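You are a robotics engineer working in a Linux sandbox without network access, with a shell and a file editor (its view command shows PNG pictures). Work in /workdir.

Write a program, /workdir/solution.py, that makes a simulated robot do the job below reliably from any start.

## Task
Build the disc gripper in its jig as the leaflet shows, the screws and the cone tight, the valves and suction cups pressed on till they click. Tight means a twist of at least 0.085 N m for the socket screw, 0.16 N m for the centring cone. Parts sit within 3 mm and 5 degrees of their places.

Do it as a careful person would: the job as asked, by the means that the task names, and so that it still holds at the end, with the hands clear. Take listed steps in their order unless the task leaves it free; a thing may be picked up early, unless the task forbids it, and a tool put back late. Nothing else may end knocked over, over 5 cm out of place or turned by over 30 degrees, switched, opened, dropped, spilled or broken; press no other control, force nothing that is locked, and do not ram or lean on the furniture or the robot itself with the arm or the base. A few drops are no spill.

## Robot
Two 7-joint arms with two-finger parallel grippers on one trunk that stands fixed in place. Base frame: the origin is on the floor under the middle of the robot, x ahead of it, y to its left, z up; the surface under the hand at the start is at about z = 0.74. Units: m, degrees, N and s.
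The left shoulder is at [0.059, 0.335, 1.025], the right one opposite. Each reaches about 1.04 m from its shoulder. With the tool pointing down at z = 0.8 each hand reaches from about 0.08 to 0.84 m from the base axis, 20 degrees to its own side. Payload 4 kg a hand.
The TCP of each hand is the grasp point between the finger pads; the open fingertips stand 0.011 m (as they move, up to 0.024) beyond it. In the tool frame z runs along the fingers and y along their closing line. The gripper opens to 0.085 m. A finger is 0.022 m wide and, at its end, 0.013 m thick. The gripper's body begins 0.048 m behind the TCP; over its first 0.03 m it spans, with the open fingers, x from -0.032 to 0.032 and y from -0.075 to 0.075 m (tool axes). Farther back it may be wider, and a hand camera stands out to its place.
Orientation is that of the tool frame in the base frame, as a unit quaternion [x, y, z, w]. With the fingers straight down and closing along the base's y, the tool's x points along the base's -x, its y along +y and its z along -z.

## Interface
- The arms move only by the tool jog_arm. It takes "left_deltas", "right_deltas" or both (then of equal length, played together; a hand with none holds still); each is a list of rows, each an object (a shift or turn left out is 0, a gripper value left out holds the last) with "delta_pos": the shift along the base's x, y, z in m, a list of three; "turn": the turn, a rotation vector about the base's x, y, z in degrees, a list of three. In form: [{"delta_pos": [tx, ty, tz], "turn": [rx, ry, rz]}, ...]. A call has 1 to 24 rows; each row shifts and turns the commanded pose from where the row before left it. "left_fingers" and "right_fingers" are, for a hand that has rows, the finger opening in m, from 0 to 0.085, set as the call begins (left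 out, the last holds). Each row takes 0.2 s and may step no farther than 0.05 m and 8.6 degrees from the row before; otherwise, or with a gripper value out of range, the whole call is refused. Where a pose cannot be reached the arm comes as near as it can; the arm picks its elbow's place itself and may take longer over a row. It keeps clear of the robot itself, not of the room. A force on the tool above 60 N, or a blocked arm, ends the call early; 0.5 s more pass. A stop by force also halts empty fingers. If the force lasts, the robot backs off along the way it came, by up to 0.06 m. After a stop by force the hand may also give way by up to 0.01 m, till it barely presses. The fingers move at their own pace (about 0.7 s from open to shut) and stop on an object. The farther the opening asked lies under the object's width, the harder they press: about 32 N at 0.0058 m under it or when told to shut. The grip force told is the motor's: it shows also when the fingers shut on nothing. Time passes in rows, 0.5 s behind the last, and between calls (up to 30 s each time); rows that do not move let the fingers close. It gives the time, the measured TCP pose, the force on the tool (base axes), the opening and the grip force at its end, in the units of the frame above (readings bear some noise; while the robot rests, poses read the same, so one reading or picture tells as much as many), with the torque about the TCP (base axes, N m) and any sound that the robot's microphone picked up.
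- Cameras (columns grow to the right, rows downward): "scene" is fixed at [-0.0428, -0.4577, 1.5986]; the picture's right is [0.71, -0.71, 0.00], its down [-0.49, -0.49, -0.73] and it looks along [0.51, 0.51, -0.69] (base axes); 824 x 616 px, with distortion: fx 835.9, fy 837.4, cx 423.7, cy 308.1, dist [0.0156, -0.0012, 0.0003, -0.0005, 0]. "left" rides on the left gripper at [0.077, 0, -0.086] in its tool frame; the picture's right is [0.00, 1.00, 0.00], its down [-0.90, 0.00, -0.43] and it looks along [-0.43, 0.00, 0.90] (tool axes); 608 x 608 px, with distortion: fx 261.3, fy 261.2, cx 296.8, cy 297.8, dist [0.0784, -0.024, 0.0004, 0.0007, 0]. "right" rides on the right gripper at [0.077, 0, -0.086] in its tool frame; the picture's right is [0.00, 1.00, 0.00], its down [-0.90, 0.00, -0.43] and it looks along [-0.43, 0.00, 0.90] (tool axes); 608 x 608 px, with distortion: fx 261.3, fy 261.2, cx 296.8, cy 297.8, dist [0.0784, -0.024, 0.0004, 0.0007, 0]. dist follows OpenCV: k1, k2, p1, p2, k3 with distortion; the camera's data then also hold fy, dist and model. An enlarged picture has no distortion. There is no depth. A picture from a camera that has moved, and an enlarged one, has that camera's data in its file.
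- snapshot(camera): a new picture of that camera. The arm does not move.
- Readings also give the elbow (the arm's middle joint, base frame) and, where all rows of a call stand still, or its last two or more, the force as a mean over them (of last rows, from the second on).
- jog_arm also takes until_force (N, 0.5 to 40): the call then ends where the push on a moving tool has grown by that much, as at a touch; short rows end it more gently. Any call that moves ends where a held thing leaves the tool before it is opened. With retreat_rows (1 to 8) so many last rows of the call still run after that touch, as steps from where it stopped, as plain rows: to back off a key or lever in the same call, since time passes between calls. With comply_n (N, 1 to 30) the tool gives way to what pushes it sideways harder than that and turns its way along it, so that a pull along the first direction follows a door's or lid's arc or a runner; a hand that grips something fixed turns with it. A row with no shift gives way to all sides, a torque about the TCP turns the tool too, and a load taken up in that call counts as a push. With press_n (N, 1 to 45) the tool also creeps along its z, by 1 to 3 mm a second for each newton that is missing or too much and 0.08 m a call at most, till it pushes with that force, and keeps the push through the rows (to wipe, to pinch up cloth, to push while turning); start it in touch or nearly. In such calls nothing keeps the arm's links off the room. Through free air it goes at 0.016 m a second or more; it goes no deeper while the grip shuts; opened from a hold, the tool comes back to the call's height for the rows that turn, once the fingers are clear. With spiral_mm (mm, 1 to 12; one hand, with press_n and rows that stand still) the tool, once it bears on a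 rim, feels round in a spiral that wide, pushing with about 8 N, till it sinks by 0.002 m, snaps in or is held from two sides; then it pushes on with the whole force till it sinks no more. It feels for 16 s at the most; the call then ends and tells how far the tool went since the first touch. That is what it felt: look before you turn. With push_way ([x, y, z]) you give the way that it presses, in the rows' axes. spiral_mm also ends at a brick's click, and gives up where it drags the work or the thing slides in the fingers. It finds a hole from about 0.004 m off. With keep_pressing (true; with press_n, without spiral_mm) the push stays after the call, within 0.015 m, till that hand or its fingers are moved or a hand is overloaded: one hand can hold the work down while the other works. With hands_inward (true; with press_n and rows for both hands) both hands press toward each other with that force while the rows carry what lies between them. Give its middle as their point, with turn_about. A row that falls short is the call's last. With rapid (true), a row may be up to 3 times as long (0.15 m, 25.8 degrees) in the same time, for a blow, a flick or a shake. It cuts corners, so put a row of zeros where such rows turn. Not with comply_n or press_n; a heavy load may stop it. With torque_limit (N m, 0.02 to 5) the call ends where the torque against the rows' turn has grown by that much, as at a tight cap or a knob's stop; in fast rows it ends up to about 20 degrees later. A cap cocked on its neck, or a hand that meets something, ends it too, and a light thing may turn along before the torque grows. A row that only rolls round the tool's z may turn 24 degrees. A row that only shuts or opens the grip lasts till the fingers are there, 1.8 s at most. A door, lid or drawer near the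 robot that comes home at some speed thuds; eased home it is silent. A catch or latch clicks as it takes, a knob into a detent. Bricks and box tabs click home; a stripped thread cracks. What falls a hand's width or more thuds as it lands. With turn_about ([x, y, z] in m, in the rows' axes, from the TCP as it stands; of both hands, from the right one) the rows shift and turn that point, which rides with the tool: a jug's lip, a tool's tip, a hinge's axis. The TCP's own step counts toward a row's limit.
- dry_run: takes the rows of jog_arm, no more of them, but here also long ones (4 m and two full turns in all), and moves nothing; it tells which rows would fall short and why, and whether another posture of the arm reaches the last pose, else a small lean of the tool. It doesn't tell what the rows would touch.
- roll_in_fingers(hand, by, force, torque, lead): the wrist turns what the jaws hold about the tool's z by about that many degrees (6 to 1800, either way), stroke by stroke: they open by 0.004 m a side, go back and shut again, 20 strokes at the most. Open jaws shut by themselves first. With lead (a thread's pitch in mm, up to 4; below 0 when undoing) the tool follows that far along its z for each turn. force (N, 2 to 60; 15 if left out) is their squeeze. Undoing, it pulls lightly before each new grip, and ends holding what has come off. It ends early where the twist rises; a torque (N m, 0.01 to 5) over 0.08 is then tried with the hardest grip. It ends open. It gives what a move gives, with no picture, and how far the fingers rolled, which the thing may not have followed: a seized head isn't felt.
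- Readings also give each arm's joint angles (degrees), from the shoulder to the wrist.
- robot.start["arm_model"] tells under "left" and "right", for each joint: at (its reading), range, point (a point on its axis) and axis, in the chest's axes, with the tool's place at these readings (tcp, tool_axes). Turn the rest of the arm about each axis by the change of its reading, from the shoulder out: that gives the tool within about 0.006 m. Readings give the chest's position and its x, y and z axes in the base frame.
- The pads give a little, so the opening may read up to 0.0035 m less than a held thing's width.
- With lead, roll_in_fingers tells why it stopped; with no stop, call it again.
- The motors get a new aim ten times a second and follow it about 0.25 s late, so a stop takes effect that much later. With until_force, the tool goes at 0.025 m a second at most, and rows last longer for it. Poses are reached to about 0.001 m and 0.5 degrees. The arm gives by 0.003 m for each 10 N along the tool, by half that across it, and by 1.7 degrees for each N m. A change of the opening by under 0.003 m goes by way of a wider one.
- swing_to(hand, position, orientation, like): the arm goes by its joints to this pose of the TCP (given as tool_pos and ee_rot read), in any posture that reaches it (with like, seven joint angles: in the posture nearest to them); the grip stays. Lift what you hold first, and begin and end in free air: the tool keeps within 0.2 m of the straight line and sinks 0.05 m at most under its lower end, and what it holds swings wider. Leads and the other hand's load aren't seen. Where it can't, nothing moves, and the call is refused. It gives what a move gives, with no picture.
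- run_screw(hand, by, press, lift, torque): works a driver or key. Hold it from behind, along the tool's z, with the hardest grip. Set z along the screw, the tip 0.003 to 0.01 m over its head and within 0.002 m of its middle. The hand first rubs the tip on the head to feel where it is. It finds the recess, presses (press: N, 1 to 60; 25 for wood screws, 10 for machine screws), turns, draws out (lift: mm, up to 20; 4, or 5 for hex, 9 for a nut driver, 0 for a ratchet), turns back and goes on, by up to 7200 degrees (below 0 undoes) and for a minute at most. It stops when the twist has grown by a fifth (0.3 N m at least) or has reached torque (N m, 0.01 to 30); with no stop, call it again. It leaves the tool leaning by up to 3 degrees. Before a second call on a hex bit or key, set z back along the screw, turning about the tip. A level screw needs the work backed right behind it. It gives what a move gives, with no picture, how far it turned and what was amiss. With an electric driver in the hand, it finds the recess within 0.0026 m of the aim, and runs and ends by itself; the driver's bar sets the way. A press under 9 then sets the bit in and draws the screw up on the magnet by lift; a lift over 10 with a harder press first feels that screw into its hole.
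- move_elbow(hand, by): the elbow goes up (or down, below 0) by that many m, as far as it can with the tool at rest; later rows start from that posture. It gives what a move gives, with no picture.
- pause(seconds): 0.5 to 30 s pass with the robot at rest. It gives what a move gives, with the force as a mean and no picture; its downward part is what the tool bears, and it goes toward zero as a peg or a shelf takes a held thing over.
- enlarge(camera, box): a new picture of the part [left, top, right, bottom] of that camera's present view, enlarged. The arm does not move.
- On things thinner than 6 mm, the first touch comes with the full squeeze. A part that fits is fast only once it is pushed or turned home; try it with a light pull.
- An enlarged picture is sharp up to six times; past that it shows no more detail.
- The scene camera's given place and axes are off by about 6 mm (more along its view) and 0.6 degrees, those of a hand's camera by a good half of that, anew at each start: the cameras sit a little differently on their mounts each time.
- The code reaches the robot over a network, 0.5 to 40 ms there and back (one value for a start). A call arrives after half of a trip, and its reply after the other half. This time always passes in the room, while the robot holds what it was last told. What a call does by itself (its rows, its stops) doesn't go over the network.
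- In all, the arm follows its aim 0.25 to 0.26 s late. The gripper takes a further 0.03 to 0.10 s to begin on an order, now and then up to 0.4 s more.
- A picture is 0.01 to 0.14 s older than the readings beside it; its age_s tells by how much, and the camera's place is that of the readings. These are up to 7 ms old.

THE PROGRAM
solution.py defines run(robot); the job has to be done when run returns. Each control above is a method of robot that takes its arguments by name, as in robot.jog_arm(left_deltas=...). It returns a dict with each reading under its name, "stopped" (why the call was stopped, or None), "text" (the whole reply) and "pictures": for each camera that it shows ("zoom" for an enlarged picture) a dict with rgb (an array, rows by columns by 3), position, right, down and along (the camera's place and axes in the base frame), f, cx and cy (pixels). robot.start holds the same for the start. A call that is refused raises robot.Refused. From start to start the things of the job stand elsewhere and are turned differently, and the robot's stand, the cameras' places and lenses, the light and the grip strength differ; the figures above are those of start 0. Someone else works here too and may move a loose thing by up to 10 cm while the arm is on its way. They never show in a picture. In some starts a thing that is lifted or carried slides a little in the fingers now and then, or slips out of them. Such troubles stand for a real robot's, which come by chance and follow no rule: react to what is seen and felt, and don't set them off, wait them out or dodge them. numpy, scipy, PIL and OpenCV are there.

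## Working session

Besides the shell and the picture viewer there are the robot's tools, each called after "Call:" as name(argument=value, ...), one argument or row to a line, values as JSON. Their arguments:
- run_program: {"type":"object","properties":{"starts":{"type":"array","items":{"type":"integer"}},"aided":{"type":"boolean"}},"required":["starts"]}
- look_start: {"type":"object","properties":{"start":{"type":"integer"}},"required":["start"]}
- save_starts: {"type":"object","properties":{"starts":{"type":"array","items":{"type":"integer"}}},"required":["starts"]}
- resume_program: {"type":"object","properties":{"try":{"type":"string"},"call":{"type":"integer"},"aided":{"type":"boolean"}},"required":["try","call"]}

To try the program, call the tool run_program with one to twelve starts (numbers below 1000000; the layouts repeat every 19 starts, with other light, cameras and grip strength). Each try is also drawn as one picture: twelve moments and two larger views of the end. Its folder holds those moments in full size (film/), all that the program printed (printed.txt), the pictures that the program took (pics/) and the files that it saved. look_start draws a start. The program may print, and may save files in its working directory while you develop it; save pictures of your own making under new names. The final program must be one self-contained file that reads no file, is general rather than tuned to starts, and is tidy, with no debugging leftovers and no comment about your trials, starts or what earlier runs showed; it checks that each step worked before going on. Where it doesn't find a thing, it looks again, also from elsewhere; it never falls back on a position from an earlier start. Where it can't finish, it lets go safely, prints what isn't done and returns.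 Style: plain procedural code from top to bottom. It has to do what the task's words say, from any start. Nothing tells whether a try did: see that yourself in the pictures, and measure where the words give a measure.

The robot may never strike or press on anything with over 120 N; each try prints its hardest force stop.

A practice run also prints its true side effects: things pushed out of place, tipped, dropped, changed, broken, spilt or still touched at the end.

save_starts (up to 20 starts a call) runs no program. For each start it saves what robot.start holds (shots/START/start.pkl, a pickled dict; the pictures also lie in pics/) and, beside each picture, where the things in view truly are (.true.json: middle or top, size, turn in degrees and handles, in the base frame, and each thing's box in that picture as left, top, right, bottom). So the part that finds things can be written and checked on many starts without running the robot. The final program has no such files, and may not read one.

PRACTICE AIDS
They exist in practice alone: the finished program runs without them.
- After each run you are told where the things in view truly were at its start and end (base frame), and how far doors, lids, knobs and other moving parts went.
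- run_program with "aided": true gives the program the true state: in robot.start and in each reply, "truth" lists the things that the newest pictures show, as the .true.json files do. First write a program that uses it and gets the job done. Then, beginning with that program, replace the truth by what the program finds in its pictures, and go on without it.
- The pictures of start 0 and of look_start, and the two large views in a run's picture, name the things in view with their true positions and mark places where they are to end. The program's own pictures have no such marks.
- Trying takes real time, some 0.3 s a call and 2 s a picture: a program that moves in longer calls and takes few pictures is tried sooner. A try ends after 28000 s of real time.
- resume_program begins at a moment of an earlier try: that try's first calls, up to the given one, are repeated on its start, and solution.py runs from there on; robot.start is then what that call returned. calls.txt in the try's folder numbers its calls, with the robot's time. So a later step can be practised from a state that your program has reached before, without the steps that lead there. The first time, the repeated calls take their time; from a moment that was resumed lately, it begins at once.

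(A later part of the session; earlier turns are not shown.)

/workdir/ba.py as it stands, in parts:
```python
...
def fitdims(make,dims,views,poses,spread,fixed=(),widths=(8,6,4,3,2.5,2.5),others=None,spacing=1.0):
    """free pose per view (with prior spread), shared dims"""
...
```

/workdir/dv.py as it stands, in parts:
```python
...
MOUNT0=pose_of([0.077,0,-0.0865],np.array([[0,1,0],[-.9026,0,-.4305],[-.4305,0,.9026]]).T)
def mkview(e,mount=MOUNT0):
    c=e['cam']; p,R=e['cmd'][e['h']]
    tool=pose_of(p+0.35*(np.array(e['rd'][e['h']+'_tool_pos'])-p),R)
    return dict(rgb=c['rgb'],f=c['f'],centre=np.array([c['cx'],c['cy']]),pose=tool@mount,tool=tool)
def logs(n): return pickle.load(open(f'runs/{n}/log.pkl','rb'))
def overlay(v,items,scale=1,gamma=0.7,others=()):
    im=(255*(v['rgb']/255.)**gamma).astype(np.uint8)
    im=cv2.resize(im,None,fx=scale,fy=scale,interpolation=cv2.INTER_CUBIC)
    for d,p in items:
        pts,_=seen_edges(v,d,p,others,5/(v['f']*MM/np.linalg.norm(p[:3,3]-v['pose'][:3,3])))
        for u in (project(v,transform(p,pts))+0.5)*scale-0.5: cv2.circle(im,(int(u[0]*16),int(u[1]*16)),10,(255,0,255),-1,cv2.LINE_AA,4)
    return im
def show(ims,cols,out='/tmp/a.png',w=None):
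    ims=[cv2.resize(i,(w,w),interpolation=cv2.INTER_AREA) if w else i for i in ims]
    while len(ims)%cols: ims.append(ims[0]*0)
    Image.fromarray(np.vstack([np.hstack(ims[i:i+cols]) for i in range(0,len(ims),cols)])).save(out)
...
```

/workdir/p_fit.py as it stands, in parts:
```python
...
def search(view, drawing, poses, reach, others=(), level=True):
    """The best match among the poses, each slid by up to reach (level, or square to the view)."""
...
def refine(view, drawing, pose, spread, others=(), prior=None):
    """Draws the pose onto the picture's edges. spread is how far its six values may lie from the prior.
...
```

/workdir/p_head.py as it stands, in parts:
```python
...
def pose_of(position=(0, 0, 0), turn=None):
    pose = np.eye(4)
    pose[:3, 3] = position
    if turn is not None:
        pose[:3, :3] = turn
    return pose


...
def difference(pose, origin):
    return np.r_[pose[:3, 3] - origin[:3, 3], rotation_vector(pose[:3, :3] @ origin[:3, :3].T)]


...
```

View /tmp/a.png

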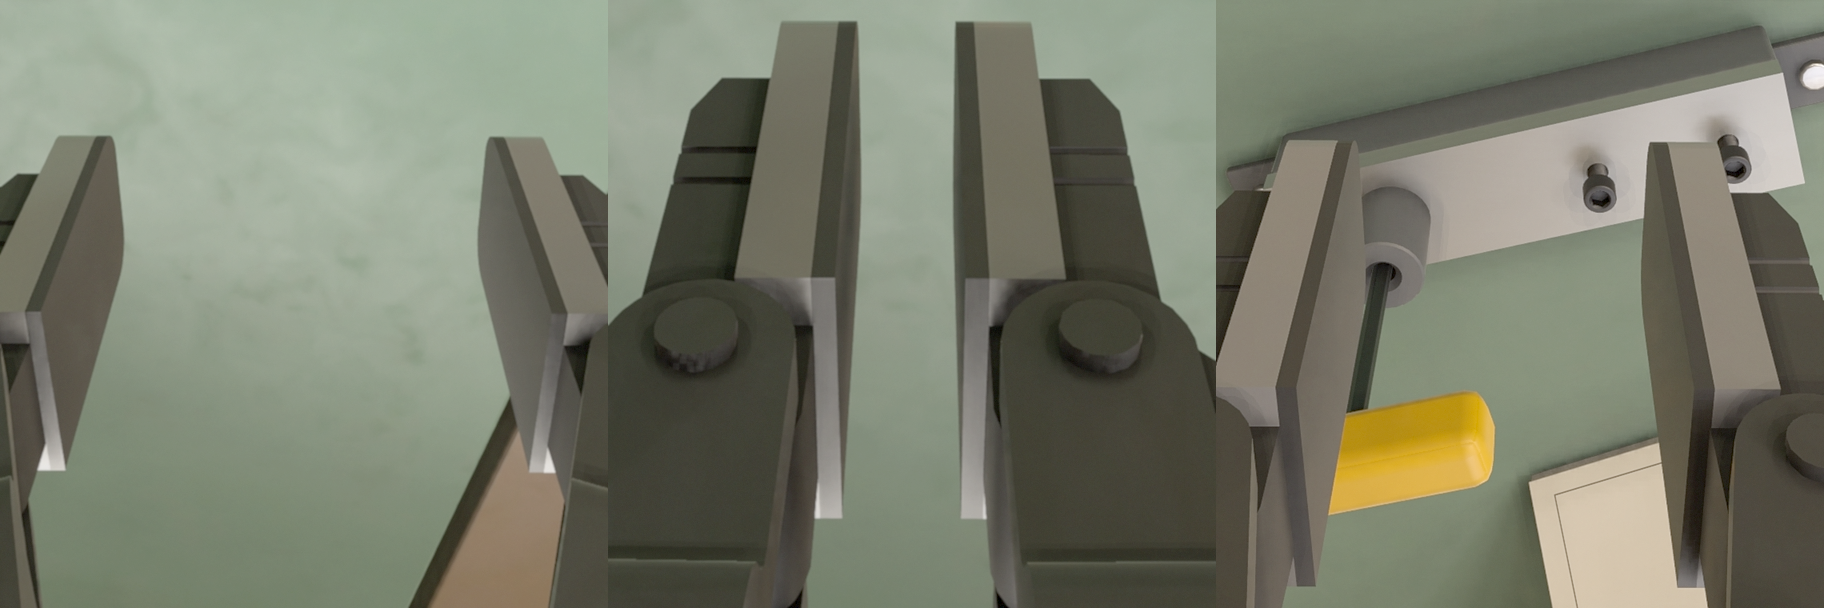

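```bash
cd /workdir; ls; cat p_head.py p_draw.py p_fit.py
```

```text
ba.py
build.py
devlib.py
dv.py
e0.py
e1.py
ml.py
mont.py
p_draw.py
p_fit.py
p_head.py
pics
runs
shots
solution.py
start0
vt.py
"""Builds the disc gripper in its jig with two arms and their hand cameras.

Lengths are in metres and angles in degrees, except in the part drawings, which are in millimetres.
A pose is a 4 x 4 matrix in the base frame.
"""
import cv2
import numpy as np
from scipy import ndimage
from scipy.optimize import least_squares
from scipy.spatial.transform import Rotation

MM = 0.001
UP = np.array([0.0, 0.0, 1.0])


# ---------------------------------------------------------------- poses

def pose_of(position=(0, 0, 0), turn=None):
    pose = np.eye(4)
    pose[:3, 3] = position
    if turn is not None:
        pose[:3, :3] = turn
    return pose


def rotation(vector):
    return Rotation.from_rotvec(np.asarray(vector, float), degrees=True).as_matrix()


def rotation_vector(turn):
    return Rotation.from_matrix(turn).as_rotvec(degrees=True)


def upright(position, yaw=0.0):
    return pose_of(position, rotation([0, 0, yaw]))


def shifted(pose, shift):
    return pose_of(pose[:3, 3] + shift, pose[:3, :3])


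def nudged(pose, change):
    """The pose shifted by change[:3] and turned about its own origin by change[3:]."""
    return pose_of(pose[:3, 3] + change[:3], rotation(change[3:]) @ pose[:3, :3])


def difference(pose, origin):
    return np.r_[pose[:3, 3] - origin[:3, 3], rotation_vector(pose[:3, :3] @ origin[:3, :3].T)]


def transform(pose, points):
    return np.asarray(points, float) @ pose[:3, :3].T + pose[:3, 3]


def inverse(pose):
    return pose_of(-pose[:3, :3].T @ pose[:3, 3], pose[:3, :3].T)


def unit(vectors):
    return vectors / (np.linalg.norm(vectors, axis=-1, keepdims=True) + 1e-12)


def wrap(angle, period=360.0):
    return (angle + period / 2) % period - period / 2


def yaw_of(pose):
    return np.degrees(np.arctan2(-pose[0, 1], pose[1, 1]))


def lean_of(pose):
    return np.degrees(np.arccos(np.clip(pose[2, 2], -1, 1)))


# ---------------------------------------------------------------- drawings of the parts (mm)

def stencil(polygon):
    """A raster of the polygon's inside, for quick tests of what a solid hides."""
    polygon = np.asarray(polygon, float)
    cell = max(0.1, np.ptp(polygon, axis=0).max() / 600)
    low = polygon.min(0) - 3 * cell
    width, height = (np.ptp(polygon, axis=0) / cell).astype(int) + 7
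    mask = np.zeros((height, width), np.uint8)
    cv2.fillPoly(mask, [np.round((polygon - low) / cell).astype(np.int32)], 1)
    return cv2.erode(mask, np.ones((5, 5), np.uint8)) > 0, low, cell


def lathe(profile, at=(0, 0), rings=None):
    """A turned solid from (radius, z) points, bottom up; rings lists the points that show as edges."""
    profile = np.array(profile, float)
    section = np.vstack([profile, profile[::-1] * [-1, 1]])
    return {"profile": profile, "at": np.array(at, float), "stencil": stencil(section),
            "rings": profile if rings is None else profile[list(rings)]}


def prism(corners, bottom, top, edges="top bottom sides"):
    return {"corners": np.array(corners, float), "bottom": bottom, "top": top, "edges": edges,
            "stencil": stencil(corners)}


def oblong(size_x, size_y, at=(0, 0)):
    return np.array([(1, 1), (-1, 1), (-1, -1), (1, -1)]) * [size_x / 2, size_y / 2] + at


def hole(radius, z, at=(0, 0)):
    return {"rings": np.array([(radius, z)], float), "at": np.array(at, float)}


def pocket(corners, z):
    return {"corners": np.array(corners, float), "bottom": z, "top": z, "edges": "top"}


def spokes(radius, first=0, count=4):
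    angles = np.radians(first + np.arange(count) * 360 / count)
    return radius * np.stack([np.cos(angles), np.sin(angles)], 1)


def peg(radius, bottom, top, at, chamfer=1.0):
    return lathe([(radius, bottom), (radius, top - chamfer), (radius - chamfer, top)], at, rings=[2])


# ---------------------------------------------------------------- fitting a drawing to a picture

def hidden_by(drawing, points, eye):
    """Which points (mm, in the drawing's frame) its solids hide from the eye."""
    steps = np.r_[np.arange(0.6, 8, 0.6), np.arange(8, 70, 1.5)]
    probes = points[:, None] + unit(eye - points)[:, None] * steps[:, None]
    hidden = np.zeros(len(points), bool)
    for shape in drawing:
        if "stencil" not in shape:
            continue
        if "profile" in shape:
            flat = np.stack([np.linalg.norm(probes[..., :2] - shape["at"], axis=-1), probes[..., 2]], -1)
            level = True
        else:
            flat = probes[..., :2]
            level = (probes[..., 2] > shape["bottom"] + 0.15) & (probes[..., 2] < shape["top"] - 0.15)
        mask, low, cell = shape["stencil"]
        index = np.clip(np.round((flat - low) / cell).astype(int), 0, np.array(mask.shape[::-1]) - 1)
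        hidden |= (mask[index[..., 1], index[..., 0]] & level).any(1)
    return hidden


def edges_of(drawing, eye, spacing):
    """Points and directions (mm) along the drawing's creases and along its outlines as seen from the eye."""
    points, ways, lines = [], [], []
    for shape in drawing:
        for radius, z in shape.get("rings", []):
            around = spokes(1.0, 3, max(16, int(2 * np.pi * radius / spacing)))
            points.append(np.c_[shape["at"] + radius * around, np.full(len(around), z)])
            ways.append(np.c_[-around[:, 1], around[:, 0], np.zeros(len(around))])
        if "profile" in shape:
            toward = eye[:2] - shape["at"]
            for (r0, z0), (r1, z1) in zip(shape["profile"][:-1], shape["profile"][1:]):
                if z1 - z0 < 1.5:
                    continue
                grazing = (r0 + (r1 - r0) / (z1 - z0) * (eye[2] - z0)) / (np.linalg.norm(toward) + 1e-9)
                for side in (-1, 1) if abs(grazing) < 1 else ():
                    angle = np.arctan2(toward[1], toward[0]) + side * np.arccos(grazing)
                    out = np.array([np.cos(angle), np.sin(angle)])
                    lines.append((np.r_[shape["at"] + r0 * out, z0], np.r_[shape["at"] + r1 * out, z1]))
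        if "corners" in shape:
            for a, b in zip(shape["corners"], np.roll(shape["corners"], 1, 0)):
                for level in ("top", "bottom"):
                    if level in shape["edges"]:
                        lines.append((np.r_[a, shape[level]], np.r_[b, shape[level]]))
                if "sides" in shape["edges"]:
                    lines.append((np.r_[a, shape["bottom"]], np.r_[a, shape["top"]]))
    for a, b in lines:
        count = max(1, int(np.linalg.norm(b - a) / spacing))
        points.append(a + np.outer((np.arange(count) + 0.5) / count, b - a))
        ways.append(np.tile(unit(b - a), (count, 1)))
    return np.vstack(points), np.vstack(ways)


def project(view, points):
    local = transform(inverse(view["pose"]), points)
    return view["f"] * local[..., :2] / np.maximum(local[..., 2:], 1e-3) + view["centre"]


def ray_to_height(view, pixels, z):
    flat = (np.asarray(pixels, float) - view["centre"]) / view["f"]
    rays = np.concatenate([flat, np.ones_like(flat[..., :1])], -1) @ view["pose"][:3, :3].T
    return view["pose"][:3, 3] + rays * (z - view["pose"][2, 3]) / np.minimum(rays[..., 2:], -1e-3)


def in_picture(view, pixels, border=3):
    return ((pixels > border) & (pixels < np.array(view["rgb"].shape[1::-1]) - 1 - border)).all(-1)


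def seen_edges(view, drawing, pose, others, spacing):
    """The drawing's edge points and directions (m, own frame) that should show in the view."""
    eye = view["pose"][:3, 3]
    local_eye = transform(inverse(pose), eye) / MM
    points, ways = edges_of(drawing, local_eye, spacing)
    placed = transform(pose, points * MM)
    keep = in_picture(view, project(view, placed))
    keep[keep] = ~hidden_by(drawing, points[keep], local_eye)
    for other, other_pose in others:
        back = inverse(other_pose)
        keep[keep] = ~hidden_by(other, transform(back, placed[keep]) / MM, transform(back, eye) / MM)
    return points[keep] * MM, ways[keep]


def pixels_and_normals(view, pose, points, ways):
    pixels = project(view, transform(pose, points))
    along = unit(project(view, transform(pose, points + 0.1 * MM * ways)) - pixels)
    return pixels, np.stack([-along[:, 1], along[:, 0]], 1)


def slopes_of(rgb, blur):
    """Colour gradients across and down the picture, relative to the brightness nearby."""
    smooth = cv2.GaussianBlur(rgb.astype(np.float32), (0, 0), blur)
    level = cv2.GaussianBlur(smooth.mean(2), (0, 0), 8 * blur)[..., None] + 20
    return [cv2.Sobel(smooth, cv2.CV_32F, *order) * (blur / 8) / level for order in ((1, 0), (0, 1))]


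def edge_maps(view, shrink):
    """For twelve directions, how much each place of the shrunk picture looks like an edge across it."""
    small = cv2.resize(view["rgb"], None, fx=1 / shrink, fy=1 / shrink, interpolation=cv2.INTER_AREA)
    across, down = slopes_of(small, 0.9)
    strengths = [np.linalg.norm(across * np.cos(a) + down * np.sin(a), axis=2) for a in np.arange(12) * np.pi / 12]
    strengths = np.array([s / (s + 0.04) for s in strengths])
    return strengths - np.roll(strengths, 6, 0)


def search(view, drawing, poses, reach, others=(), level=True):
    """The best match among the poses, each slid by up to reach (level, or square to the view)."""
    middle = np.mean(transform(poses[0], seen_edges(view, drawing, poses[0], (), 3.0)[0]), 0)
    if not np.isfinite(middle).all():
        return poses[0]
    depth = transform(inverse(view["pose"]), middle)[2]
    per_mm = view["f"] * MM / depth
    shrink = max(1, int(round(per_mm * 0.4)))
    span = int(reach / MM * per_mm / shrink) + 1
    maps = np.pad(edge_maps(view, shrink), ((0, 0), (span, span), (span, span)))
    best = (-np.inf, poses[0], np.zeros(2))
    for pose in poses:
        points, ways = seen_edges(view, drawing, pose, others, 4.0 * shrink / per_mm)
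        pixels, normals = pixels_and_normals(view, pose, points, ways)
        bins = np.round(np.arctan2(normals[:, 1], normals[:, 0]) / np.pi * 12).astype(int) % 12
        votes = np.zeros((2 * span + 1, 2 * span + 1), np.float32)
        for direction, (u, v) in zip(bins, ((pixels + 0.5) / shrink).astype(int)):
            window = maps[direction, v:v + 2 * span + 1, u:u + 2 * span + 1]
            if window.shape == votes.shape:
                votes += window
        votes /= len(points) + 10
        if votes.max() > best[0]:
            v, u = np.unravel_index(votes.argmax(), votes.shape)
            best = (votes.max(), pose, np.array([u - span, v - span], float) * shrink)
    _, pose, slide = best
    if level:
        return shifted(pose, ray_to_height(view, project(view, middle) + slide, middle[2]) - middle)
    return shifted(pose, view["pose"][:3, :2] @ slide * depth / view["f"])


def refine(view, drawing, pose, spread, others=(), prior=None):
    """Draws the pose onto the picture's edges. spread is how far its six values may lie from the prior.

    Gives the pose and the share of the expected edges that were found in place.
    """
    if "slopes" not in view:
        view["slopes"] = slopes_of(view["rgb"], 1.2)
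    prior = pose if prior is None else prior
    spread = np.asarray(spread, float)
    per_mm = view["f"] * MM / np.linalg.norm(pose[:3, 3] - view["pose"][:3, 3])
    share = 0.0
    for stage, width in enumerate((max(4.0, 0.9 * per_mm), max(3.0, 0.55 * per_mm), 3.0, 2.5, 2.5)):
        if stage in (0, 2):
            points, ways = seen_edges(view, drawing, pose, others, max(0.4, 4.0 / per_mm))
        if len(points) < 12:
            return pose, 0.0
        pixels, normals = pixels_and_normals(view, pose, points, ways)
        offsets = np.arange(-int(2 * width), int(2 * width) + 1) * 0.75
        line = (pixels[:, None] + normals[:, None] * offsets[:, None]).astype(np.float32)
        across, down = (cv2.remap(s, line[..., 0], line[..., 1], cv2.INTER_LINEAR) for s in view["slopes"])
        nu, nv = normals[:, 0, None, None], normals[:, 1, None, None]
        strength = np.linalg.norm(across * nu + down * nv, axis=2)
        askew = np.linalg.norm(down * nu - across * nv, axis=2)
        inner = strength[:, 1:-1]
        peaks = (inner >= strength[:, :-2]) & (inner > strength[:, 2:]) & (inner > 1.5 * askew[:, 1:-1])
        worth = peaks * inner / (inner + 0.03)
        pick = np.argmax(worth * np.exp(-0.5 * (offsets[1:-1] / width) ** 2), 1)
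        rows = np.arange(len(points))
        before, at, after = strength[rows, pick], strength[rows, pick + 1], strength[rows, pick + 2]
        found = offsets[pick + 1] + 0.375 * np.clip((after - before) / (2 * at - before - after + 1e-9), -1, 1)
        worth = worth[rows, pick]
        steps = np.diag([1e-5] * 3 + [0.01] * 3)
        moves = np.stack([((project(view, transform(nudged(pose, s), points)) - pixels) * normals).sum(1) / s.sum()
                          for s in steps], 1) * spread
        start, change = difference(pose, prior) / spread, np.zeros(6)
        for _ in range(6):
            weights = 0.3 * worth / (1 + ((found - moves @ change) / (0.3 * width)) ** 2) ** 2
            normal = moves.T @ (moves * weights[:, None]) + np.eye(6)
            change = np.linalg.solve(normal, moves.T @ (weights * found) - start)
        pose = nudged(pose, change * spread)
        share = np.mean((worth > 0.2) & (np.abs(found - moves @ change) < max(1.3, 0.2 * per_mm)))
    return pose, share
```

```bash
cd /workdir; cat dv.py devlib.py e0.py e1.py build.py; cat /tmp/t.py | head -60; ls runs runs/010_start21 | head -40
```

```text
import pickle,sys,time,glob
from PIL import Image
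for f in ['p_head.py','p_draw.py','p_fit.py']: exec(open(f).read())
np.set_printoptions(precision=2,suppress=True,linewidth=170)
MOUNT0=pose_of([0.077,0,-0.0865],np.array([[0,1,0],[-.9026,0,-.4305],[-.4305,0,.9026]]).T)
def mkview(e,mount=MOUNT0):
    c=e['cam']; p,R=e['cmd'][e['h']]
    tool=pose_of(p+0.35*(np.array(e['rd'][e['h']+'_tool_pos'])-p),R)
    return dict(rgb=c['rgb'],f=c['f'],centre=np.array([c['cx'],c['cy']]),pose=tool@mount,tool=tool)
def logs(n): return pickle.load(open(f'runs/{n}/log.pkl','rb'))
def overlay(v,items,scale=1,gamma=0.7,others=()):
    im=(255*(v['rgb']/255.)**gamma).astype(np.uint8)
    im=cv2.resize(im,None,fx=scale,fy=scale,interpolation=cv2.INTER_CUBIC)
    for d,p in items:
        pts,_=seen_edges(v,d,p,others,5/(v['f']*MM/np.linalg.norm(p[:3,3]-v['pose'][:3,3])))
        for u in (project(v,transform(p,pts))+0.5)*scale-0.5: cv2.circle(im,(int(u[0]*16),int(u[1]*16)),10,(255,0,255),-1,cv2.LINE_AA,4)
    return im
def show(ims,cols,out='/tmp/a.png',w=None):
    ims=[cv2.resize(i,(w,w),interpolation=cv2.INTER_AREA) if w else i for i in ims]
    while len(ims)%cols: ims.append(ims[0]*0)
    Image.fromarray(np.vstack([np.hstack(ims[i:i+cols]) for i in range(0,len(ims),cols)])).save(out)
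def tri(obs):
    A=np.zeros((3,3));b=np.zeros(3)
    for v,uv in obs:
        d=unit(ray_to_height(v,uv,0)-v['pose'][:3,3]); M=np.eye(3)-np.outer(d,d); A+=M; b+=M@v['pose'][:3,3]
    return np.linalg.solve(A,b)
import numpy as np, cv2, pickle
from scipy.spatial.transform import Rotation as Rot
DOWN=Rot.from_quat([0,1,0,0])
class S: pass
def init(robot):
    S.robot=robot; S.last=robot.start; S.log=[]; S.cmd={}
    for h in('left','right'): S.cmd[h]=pose(h)
def pose(h):
    return np.array(S.last[h+'_tool_pos']),Rot.from_quat(S.last[h+'_ee_rot'])
def down(yaw,tilt=0):
    return Rot.from_euler('z',yaw,degrees=True)*Rot.from_euler('y',-tilt,degrees=True)*DOWN
KN={'t','stopped','text','pictures','truth'}
def brief(h,tag=''):
    r=S.last
    ex=[l for l in r['text'].split('\n') if not l.startswith(('left_','right_','chest','t:'))]
    print(tag,r['t'],np.round(np.array(r[h+'_tool_pos'])*1000,1),'F',r[h+'_force'],'T',r[h+'_wrist_torque'],'open',r[h+'_opening'],r[h+'_grasp_force'],r['stopped'],ex)
def call(name,**k):
    S.last=getattr(S.robot,name)(**k)
    return S.last
def sync(h): S.cmd[h]=pose(h)
def move(h,p=None,R=None,fingers=None,step=0.04,hold=0,d=None,**k):
    p0,R0=S.cmd[h]
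    d=np.array(d,float) if d is not None else np.zeros(3) if p is None else np.array(p)-p0
    R=R0 if R is None else R
    w=(R*R0.inv()).as_rotvec(degrees=True)
    n=max(1,int(np.ceil(max(np.linalg.norm(d)/step,np.linalg.norm(w)/8.))))
    rows=[{'delta_pos':(d/n).tolist(),'turn':(w/n).tolist()}]*n+[{}]*hold
    if fingers is not None: k[h+'_fingers']=fingers
    S.cmd[h]=(p0+d,R)
    while rows:
        r=call('jog_arm',**{h+'_deltas':rows[:24]},**k); rows=rows[24:]
        if r['stopped']: brief(h,'STOP'); sync(h); break
    if 'press_n' in k: sync(h)
    return r
def swing(h,p,R):
    call('swing_to',hand=h,position=list(map(float,p)),orientation=R.as_quat().tolist()); S.cmd[h]=(np.array(p,float),R)
def campose(h):
    p,R=S.cmd[h]
    M=R.as_matrix()
    return p+M@[0.077,0,-0.086], M@np.array([[0,1,0],[-.903,0,-.43],[-.43,0,.903]]).T
def zoom(h,P,half=50,tag=''):
    c,M=campose(h)
    q=M.T@(np.array(P)-c)
    uv=cv2.projectPoints(q[None],np.zeros(3),np.zeros(3),np.array([[261.3,0,296.8],[0,261.2,297.8],[0,0,1]]),np.array([0.0784, -0.024, 0.0004, 0.0007, 0]))[0].ravel()
    u=np.clip(uv[0],half,608-half); v=np.clip(uv[1],half,608-half)
    r=S.robot.enlarge(camera=h,box=[int(u-half),int(v-half),int(u+half),int(v+half)])
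    S.log.append(dict(tag=tag,h=h,cam=r['pictures']['zoom'],cmd={a:(b[0].copy(),b[1].as_matrix()) for a,b in S.cmd.items()},rd={k:v for k,v in S.last.items() if k not in('pictures',)}))
    return r
def save(): pickle.dump(S.log,open('log.pkl','wb'))
def look(h,P,yaw,dist=0.16,tilt=0,half=55,off=0.0,tag=''):
    R=down(yaw,tilt); M=R.as_matrix()
    d=np.array([-.43+off,0,.903]); d/=np.linalg.norm(d)
    p=np.array(P)-M@(np.array([0.077,0,-0.086])+d*dist)
    move(h,p,R,hold=2)
    zoom(h,P,half,tag)
def tile(h,box,tag):
    r=S.robot.enlarge(camera=h,box=box)
    S.log.append(dict(tag=tag,h=h,cam=r['pictures']['zoom'],cmd={a:(b[0].copy(),b[1].as_matrix()) for a,b in S.cmd.items()},rd={k:v for k,v in S.last.items() if k not in('pictures',)}))
def run(robot):
    init(robot)
    for h,s in(('left',1),('right',-1)):
        move(h,[0.45,s*0.3,1.0],down(s*15))
        for op,half in((0.07,110),(0.05,85),(0.03,65),(0.008,55)):
            move(h,fingers=op,hold=4)
            p,R=S.cmd[h]
            zoom(h,p-[0,0,0.003],half,tag=f'finger {op}')
    pl=[t for t in robot.start['truth'] if t['name']=='cross plate'][0]
    P=np.array(pl['centre']); P[2]=0.75
    move('left',fingers=0.085)
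    for i,yaw in enumerate([20,65,110,155,200,245,290,245,200,155,110,65]):
        dist=[0.17,0.2,0.25][i%3]
        look('left',P,yaw,dist,[0,-15,0,15][i%4],half=int(0.085/dist*261),off=0.1,tag='plate'); S.log[-1]['truth']=pl
    save()
import sys
open('solution.py','w').write(''.join(open(f).read()+'\n' for f in sys.argv[1:]))
exec(open('ba.py').read())
def PLATE(t=8,hr=3.3,hd=19,hub=34,w=11,nk=32,sh=79,e1=84.4,e1w=6,tip=86,nr=2.75,nd=46,nh=16,pr=3.5,pd=75,ph=39,sr=3.5,sz=20):
    o=[]
    for a in (0,90,180,270):
        o.append(rotation([0,0,a])[:2,:2]@[hub,0])
        o+=[rotation([0,0,a+45])[:2,:2]@q for q in [(nk,-w),(sh,-w),(e1,-e1w),(tip,0),(e1,e1w),(sh,w),(nk,w)]]
    return [prism(o,0,t,'top')]+[hole(hr,t,a) for a in spokes(hd)]+[peg(nr,t,nh,a,0.7) for a in spokes(nd,45)]+[peg(pr,t,ph,a) for a in spokes(pd,45)]+[peg(sr,t,sz,(0,0),0.5)]
import inspect
dims={k:p.default for k,p in inspect.signature(PLATE).parameters.items()}
VV=[];PP=[];D=PLATE()
for s in [2,17]:
    for e in logs(f'009_start{s}'):
        t=e['truth']; J=upright([*t['centre'][:2],0.74],t['yaw'])
        v=mkview(e); p=search(v,D,[shifted(J,[0,0,z]) for z in(-.004,0,.004)],0.01); p,sh=refine(v,D,p,[.003]*3+[.4]*3); v.pop('slopes'); v['J']=J; v['e']=e; VV.append(v);PP.append(p)
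d,P=fitdims(PLATE,dims,VV[::2],PP[::2],[.003]*3+[.4]*3,spacing=1.5,fixed=['hd','t'])
D=PLATE(**d)
G=[]
for v,p in zip(VV,PP):
    p,sh=refine(v,D,p,[.003]*3+[.4]*3); v.pop('slopes'); e=v['e'];h='left'
    G.append(dict(c=inverse(v['pose'])@p,sh=sh,J=v['J'],cmd=pose_of(*e['cmd'][h]),rd=pose_of(e['rd'][h+'_tool_pos'],Rotation.from_quat(e['rd'][h+'_ee_rot']).as_matrix()),cam=pose_of(e['cam']['position'],np.array([e['cam'][k] for k in('right','down','along')]).T)@inverse(MOUNT0),q=e['rd'][h+'_joint angles']))
pickle.dump(G,open('/tmp/G.pkl','wb'))
show([overlay(VV[::2][i],[(D,P[i])]) for i in (0,3,20)],3)
runs:
002_start8
003_start8
004_start10
005_start10
006_start10
007_start10
008_start0
008_start10
008_start16
008_start2
008_start23
008_start26
008_start5
008_start9
009_start17
009_start2
010_start14
010_start15
010_start21
010_start36

runs/010_start21:
calls.txt
film
film.png
log.pkl
pics
printed.txt
solution.py
```

```bash
cd /workdir; cat ba.py /tmp/u.py; cat > /tmp/v.py <<'E'
exec(open('dv.py').read())
L=logs('010_start21')
show([(255*(e['cam']['rgb']/255.)**0.7).astype(np.uint8) for e in L[:4]],2)
print([(e['cam']['f'],e['rd']['left_opening']) for e in L[:4]])
E
python3 /tmp/v.py
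```

```text
exec(open('dv.py').read())
def measure(view,pose,points,ways,width=2.5):
    if "slopes" not in view: view["slopes"] = slopes_of(view["rgb"], 1.2)
    pixels, normals = pixels_and_normals(view, pose, points, ways)
    offsets = np.arange(-int(2 * width), int(2 * width) + 1) * 0.75
    line = (pixels[:, None] + normals[:, None] * offsets[:, None]).astype(np.float32)
    across, down = (cv2.remap(s, line[..., 0], line[..., 1], cv2.INTER_LINEAR) for s in view["slopes"])
    nu, nv = normals[:, 0, None, None], normals[:, 1, None, None]
    strength = np.linalg.norm(across * nu + down * nv, axis=2); askew = np.linalg.norm(down * nu - across * nv, axis=2)
    inner = strength[:, 1:-1]
    peaks = (inner >= strength[:, :-2]) & (inner > strength[:, 2:]) & (inner > 1.5 * askew[:, 1:-1])
    worth = peaks * inner / (inner + 0.03)
    pick = np.argmax(worth * np.exp(-0.5 * (offsets[1:-1] / width) ** 2), 1)
    rows = np.arange(len(points))
    before, at, after = strength[rows, pick], strength[rows, pick + 1], strength[rows, pick + 2]
    found = offsets[pick + 1] + 0.375 * np.clip((after - before) / (2 * at - before - after + 1e-9), -1, 1)
    return pixels,normals,found,worth[rows,pick]
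def fitdims(make,dims,views,poses,spread,fixed=(),widths=(8,6,4,3,2.5,2.5),others=None,spacing=1.0):
    """free pose per view (with prior spread), shared dims"""
    names=[k for k in dims if k not in fixed]; dims=dict(dims); pri=[p.copy() for p in poses]; poses=list(poses); spread=np.array(spread,float); d0=dict(dims)
    for width in widths:
        D=make(**dims); Ds=[make(**{**dims,k:dims[k]+1e-4}) for k in names]
        n=len(names); H=np.eye(n)/2**2; g=np.array([(d0[k]-dims[k])/4 for k in names]); keep=[]
        for i,(v,p) in enumerate(zip(views,poses)):
            eye=transform(inverse(p),v['pose'][:3,3])/MM
            P,W=edges_of(D,eye,spacing*1.003); m=in_picture(v,project(v,transform(p,P*MM)))&~hidden_by(D,P,eye)
            for o,op in (others[i] if others else ()):
                b=inverse(op); m&=~hidden_by(o,transform(b@p,P*MM)/MM,transform(b,v['pose'][:3,3])/MM)
            px,nr,fo,wo=measure(v,p,P[m]*MM,W[m],width)
            Jd=np.stack([((project(v,transform(p,edges_of(Dk,eye,spacing*1.003)[0][m]*MM))-px)*nr).sum(1)/1e-4 for Dk in Ds],1)
            Jp=np.stack([((project(v,transform(nudged(p,s),P[m]*MM))-px)*nr).sum(1)/s.sum() for s in np.diag([1e-5]*3+[.01]*3)],1)*spread
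            w=wo/(1+(fo/(0.5*width))**2)**2
            A=np.linalg.inv(Jp.T@(Jp*w[:,None])+np.eye(6)); B=Jd.T@(Jp*w[:,None]); b=Jp.T@(w*fo)-difference(p,pri[i])/spread
            H+=Jd.T@(Jd*w[:,None])-B@A@B.T; g+=Jd.T@(w*fo)-B@A@b; keep.append((A,B,b,np.mean((wo>.2)&(abs(fo)<1.3))))
        dd=np.linalg.solve(H,g)
        for k,x in zip(names,dd): dims[k]+=x
        poses=[nudged(p,(A@(b-B.T@dd))*spread) for p,(A,B,b,_) in zip(poses,keep)]
    print({k:round(float(x),2) for k,x in dims.items()},'share',np.mean([k[3] for k in keep]))
    return dims,poses
exec(open('ba.py').read())
G=pickle.load(open('/tmp/G.pkl','rb'))
for g in G[:30],G[30:]:
  for src in 'cmd','rd','cam':
    def res(x):
        m=nudged(MOUNT0,x[:6]); J=nudged(g[0]['J'],np.r_[x[6:9],0,0,x[9]]); r=[]
        for a in g:
            c=a['c'].copy(); c[:3,3]*=1+x[10]
            r.append(difference(a[src]@m@c,J)/np.r_[[.0006]*3,[.15]*3])
        return np.r_[np.ravel(r),x[:3]/.003,x[3:6]/.4,x[10]/.02]
    o=least_squares(res,np.zeros(11),x_scale=[.001]*3+[.1]*3+[.001]*3+[.1,.001])
    r=res(o.x)[:-7].reshape(-1,6)*np.r_[[.6]*3,[.15]*3]
    print(src,'mount',o.x[:3]*1000,o.x[3:6],'pos',o.x[6:9]*1000,round(o.x[9],2),'scale',round(o.x[10],4),'rms',np.sqrt((r**2).mean(0)),np.array([a['sh'] for a in g]).min().round(2))
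    if src=='cmd' and g[0] is G[0]:
        for a,rr in zip(g,r): print('   ',rr,difference(a['rd'],a['cmd'])*np.r_[[1000]*3,1,1,1],round(a['sh'],2))
[(732.2, 0.0703), (941.9, 0.0504), (1227.8, 0.0303), (1450.1, 0.0091)]
```

View /tmp/a.png

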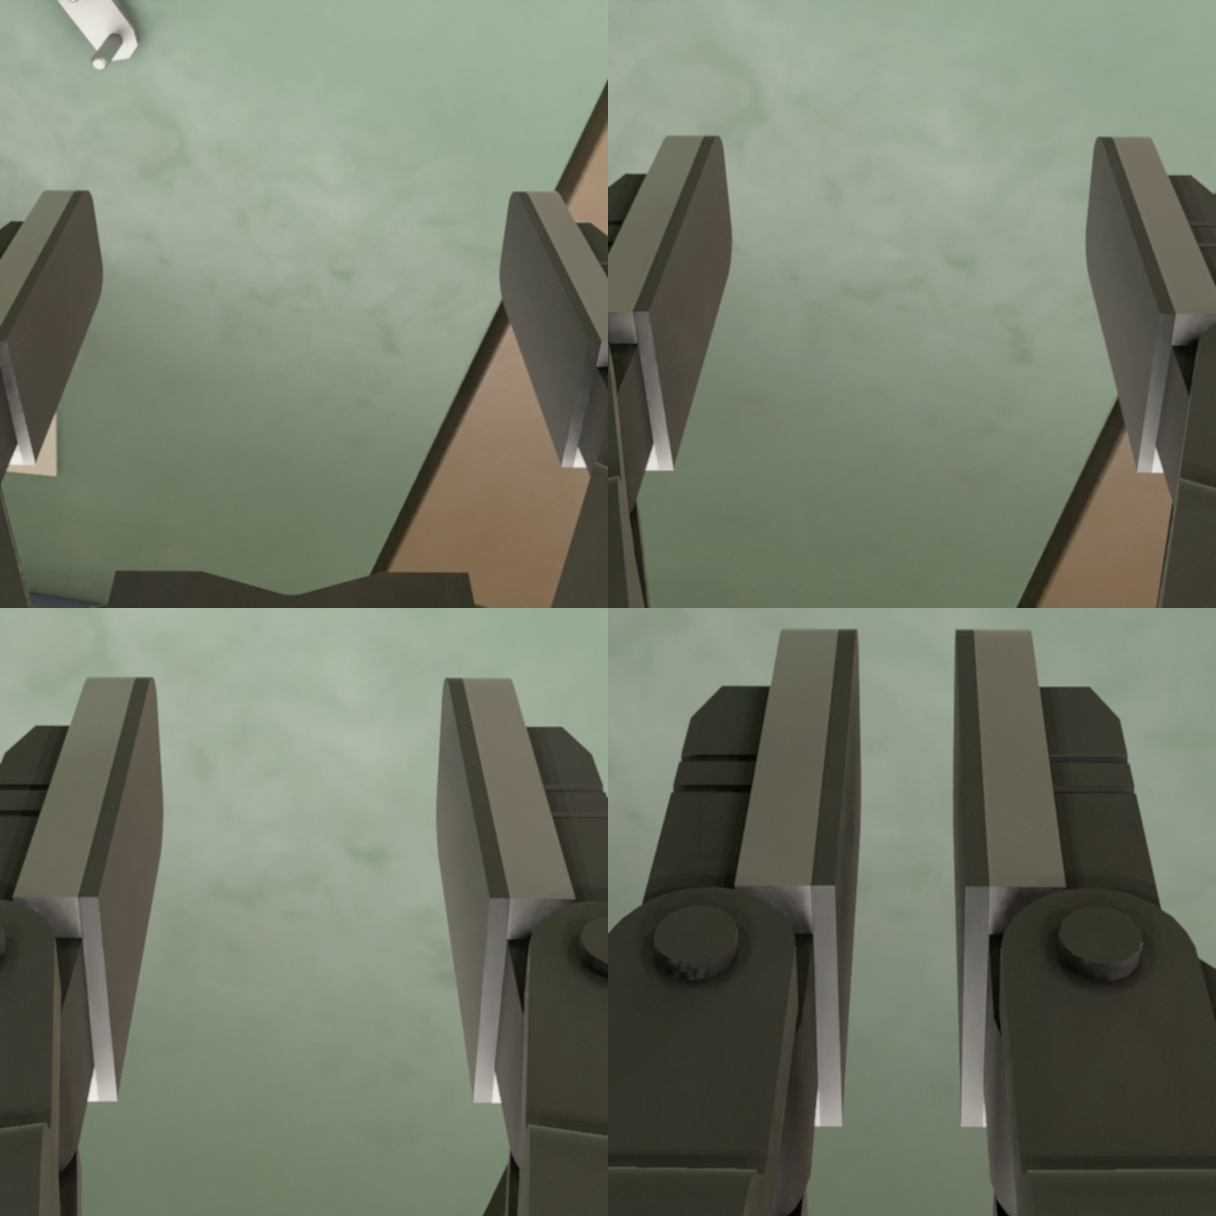

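View /workdir/start0/pics/000_scene.png

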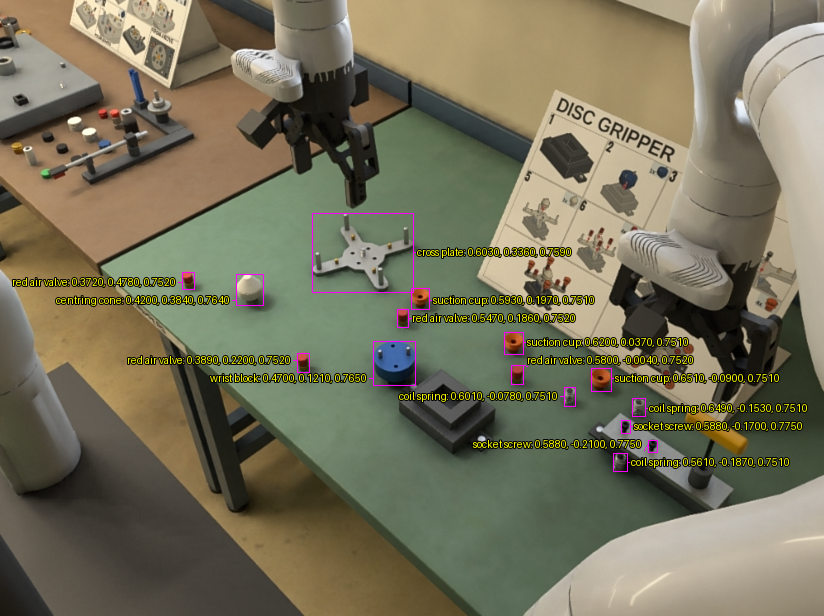

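```bash
cd /workdir; python3 - <<'E'
s=open('p_fit.py').read()
s=s.replace('''    for shape in drawing:
        for radius, z in shape.get("rings", []):''','''    for shape in drawing:
        lines += shape.get("lines", [])
        for radius, z in shape.get("rings", []):''')
open('p_fit.py','w').write(s)
s=open('p_draw.py').read()
s+='''

def strokes(*ends):
    return {"lines": [(np.array(a, float), np.array(b, float)) for a, b in ends]}
'''
open('p_draw.py','w').write(s)
E
cat > /tmp/v.py <<'E'
exec(open('ba.py').read())
def PADS(o,top=-14.,L=37.5,dark=1.9,light=7.3,w=11.,dy=0.,tipx=10.,sl=0.):
    out=[]
    for s in(-1,1):
        y=lambda t:s*(o/2+dy+t)
        out+=[((w,y(t),top+1),(w,y(t)+s*sl,top+L-4)) for t in(0,dark,light)]
        out+=[((w,y(0.4),top),(w,y(light-.4),top)),((w-1,y(0),top),(-w+1,y(0),top)),((-w,y(.2),top),(-w,y(dark+1),top)),((-w,y(0),top+1),(-w,y(0)+s*sl,top+L-4)),((tipx,y(.5),top+L),(tipx,y(light-.5),top+L))]
    return [strokes(*out)]
if __name__=='__main__':
  ims=[]
  for k,top in((1,-15.5),(2,-14.5)):
    VV=[];PP=[];OO=[]
    for s in(21,36,14,15):
        L=logs(f'010_start{s}')
        for e in L[k],L[k+4]:
            v=mkview(e); v['pose']=MOUNT0; o=e['rd'][e['h']+'_opening']*1000; OO.append(o)
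            D=PADS(o,top)
            p=search(v,D,[pose_of(MOUNT0[:3,2]*z) for z in np.arange(-5,5.1,1)*MM],0.008,level=False); p,sh=refine(v,D,p,[.003]*3+[.5]*3)
            VV.append(v);PP.append(p); print(o,difference(p,np.eye(4))*[1e3,1e3,1e3,1,1,1],round(sh,2))
    d,P=fitdims(lambda **k:PADS(np.mean(OO),**k),dict(top=top,L=37.5,dark=1.9,light=7.3,w=11,dy=0,sl=0),VV,PP,[.003]*3+[.5]*3,fixed=['top','w'],spacing=0.5,widths=(14,10,8,6,4,3,2.5))
    for p in P: print(difference(p,np.eye(4))*[1e3,1e3,1e3,1,1,1])
    ims.append(overlay(VV[0],[(PADS(np.mean(OO),**d),P[0])]))
  show(ims,2)
E
python3 /tmp/v.py
```

```text
50.4 [ 1.99 -1.09  1.89 -0.26 -0.09 -0.81] 0.53
49.8 [-0.38 -0.96 -1.85 -0.03 -0.32 -1.06] 0.51
50.4 [ 0.78 -1.06 -4.28 -0.13 -0.07  0.27] 0.65
50.4 [ 0.65 -1.64  0.94  0.1  -0.05 -0.73] 0.51
50.1 [ 1.38  1.66 -1.86 -0.23 -0.26 -0.98] 0.48
50.5 [-3.22 -2.28 -2.66  0.03 -0.18  0.25] 0.57
50.3 [ 3.92  0.26 -6.26 -0.1   0.14  1.  ] 0.51
50.3 [-0.89 -0.56 -0.35  0.02  0.04 -0.86] 0.51
{'top': -15.5, 'L': 35.64, 'dark': 1.57, 'light': 6.64, 'w': 11.0, 'dy': 0.08, 'sl': 0.02} share 0.9751885938216529
[ 2.71 -1.07  1.73 -0.27 -0.    0.04]
[-0.35 -0.97 -1.31 -0.04 -0.33 -0.01]
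[ 0.71 -1.06 -4.24 -0.12 -0.23  0.27]
[ 1.4  -1.63  1.02  0.11 -0.04 -0.04]
[ 1.72  1.66 -1.24 -0.25 -0.37 -0.16]
[-3.14 -2.28 -2.74  0.02 -0.24  0.27]
[ 4.48  0.26 -6.04 -0.12  0.13  0.24]
[-0.28 -0.56 -0.09  0.03  0.1  -0.15]
30.3 [ 1.69 -1.    2.95 -0.3  -0.07 -0.68] 0.48
30.099999999999998 [-1.32 -0.84  0.81 -0.15 -0.88 -0.77] 0.5
30.3 [-0.55 -1.2  -1.84  0.09 -1.03  0.86] 0.48
30.0 [ 0.8  -1.73  1.42  0.11 -0.11  0.76] 0.45
30.599999999999998 [ 0.55  1.71  1.14 -0.05 -1.19  0.43] 0.53
30.200000000000003 [-4.02 -2.21 -0.59  0.03 -0.33 -0.46] 0.43
30.3 [ 3.38  0.4  -3.81 -0.35 -0.67 -0.4 ] 0.47
30.3 [-1.33 -0.49  2.37  0.04 -0.01 -0.81] 0.4
{'top': -14.5, 'L': 35.68, 'dark': 1.58, 'light': 6.64, 'w': 11.0, 'dy': 0.07, 'sl': 0.02} share 0.9835413637117851
[ 2.7  -1.06  3.34 -0.26 -0.01  0.01]
[-0.45 -0.96  0.36 -0.03 -0.44 -0.03]
[ 0.68 -1.05 -2.63 -0.11 -0.24  0.27]
[ 1.33 -1.63  2.7   0.09 -0.08 -0.03]
[ 1.74  1.67  0.31 -0.25 -0.47 -0.16]
[-3.17 -2.27 -1.12  0.   -0.24  0.25]
[ 4.53  0.26 -4.51 -0.12  0.11  0.23]
[-0.31 -0.56  1.51  0.03  0.02 -0.15]
```

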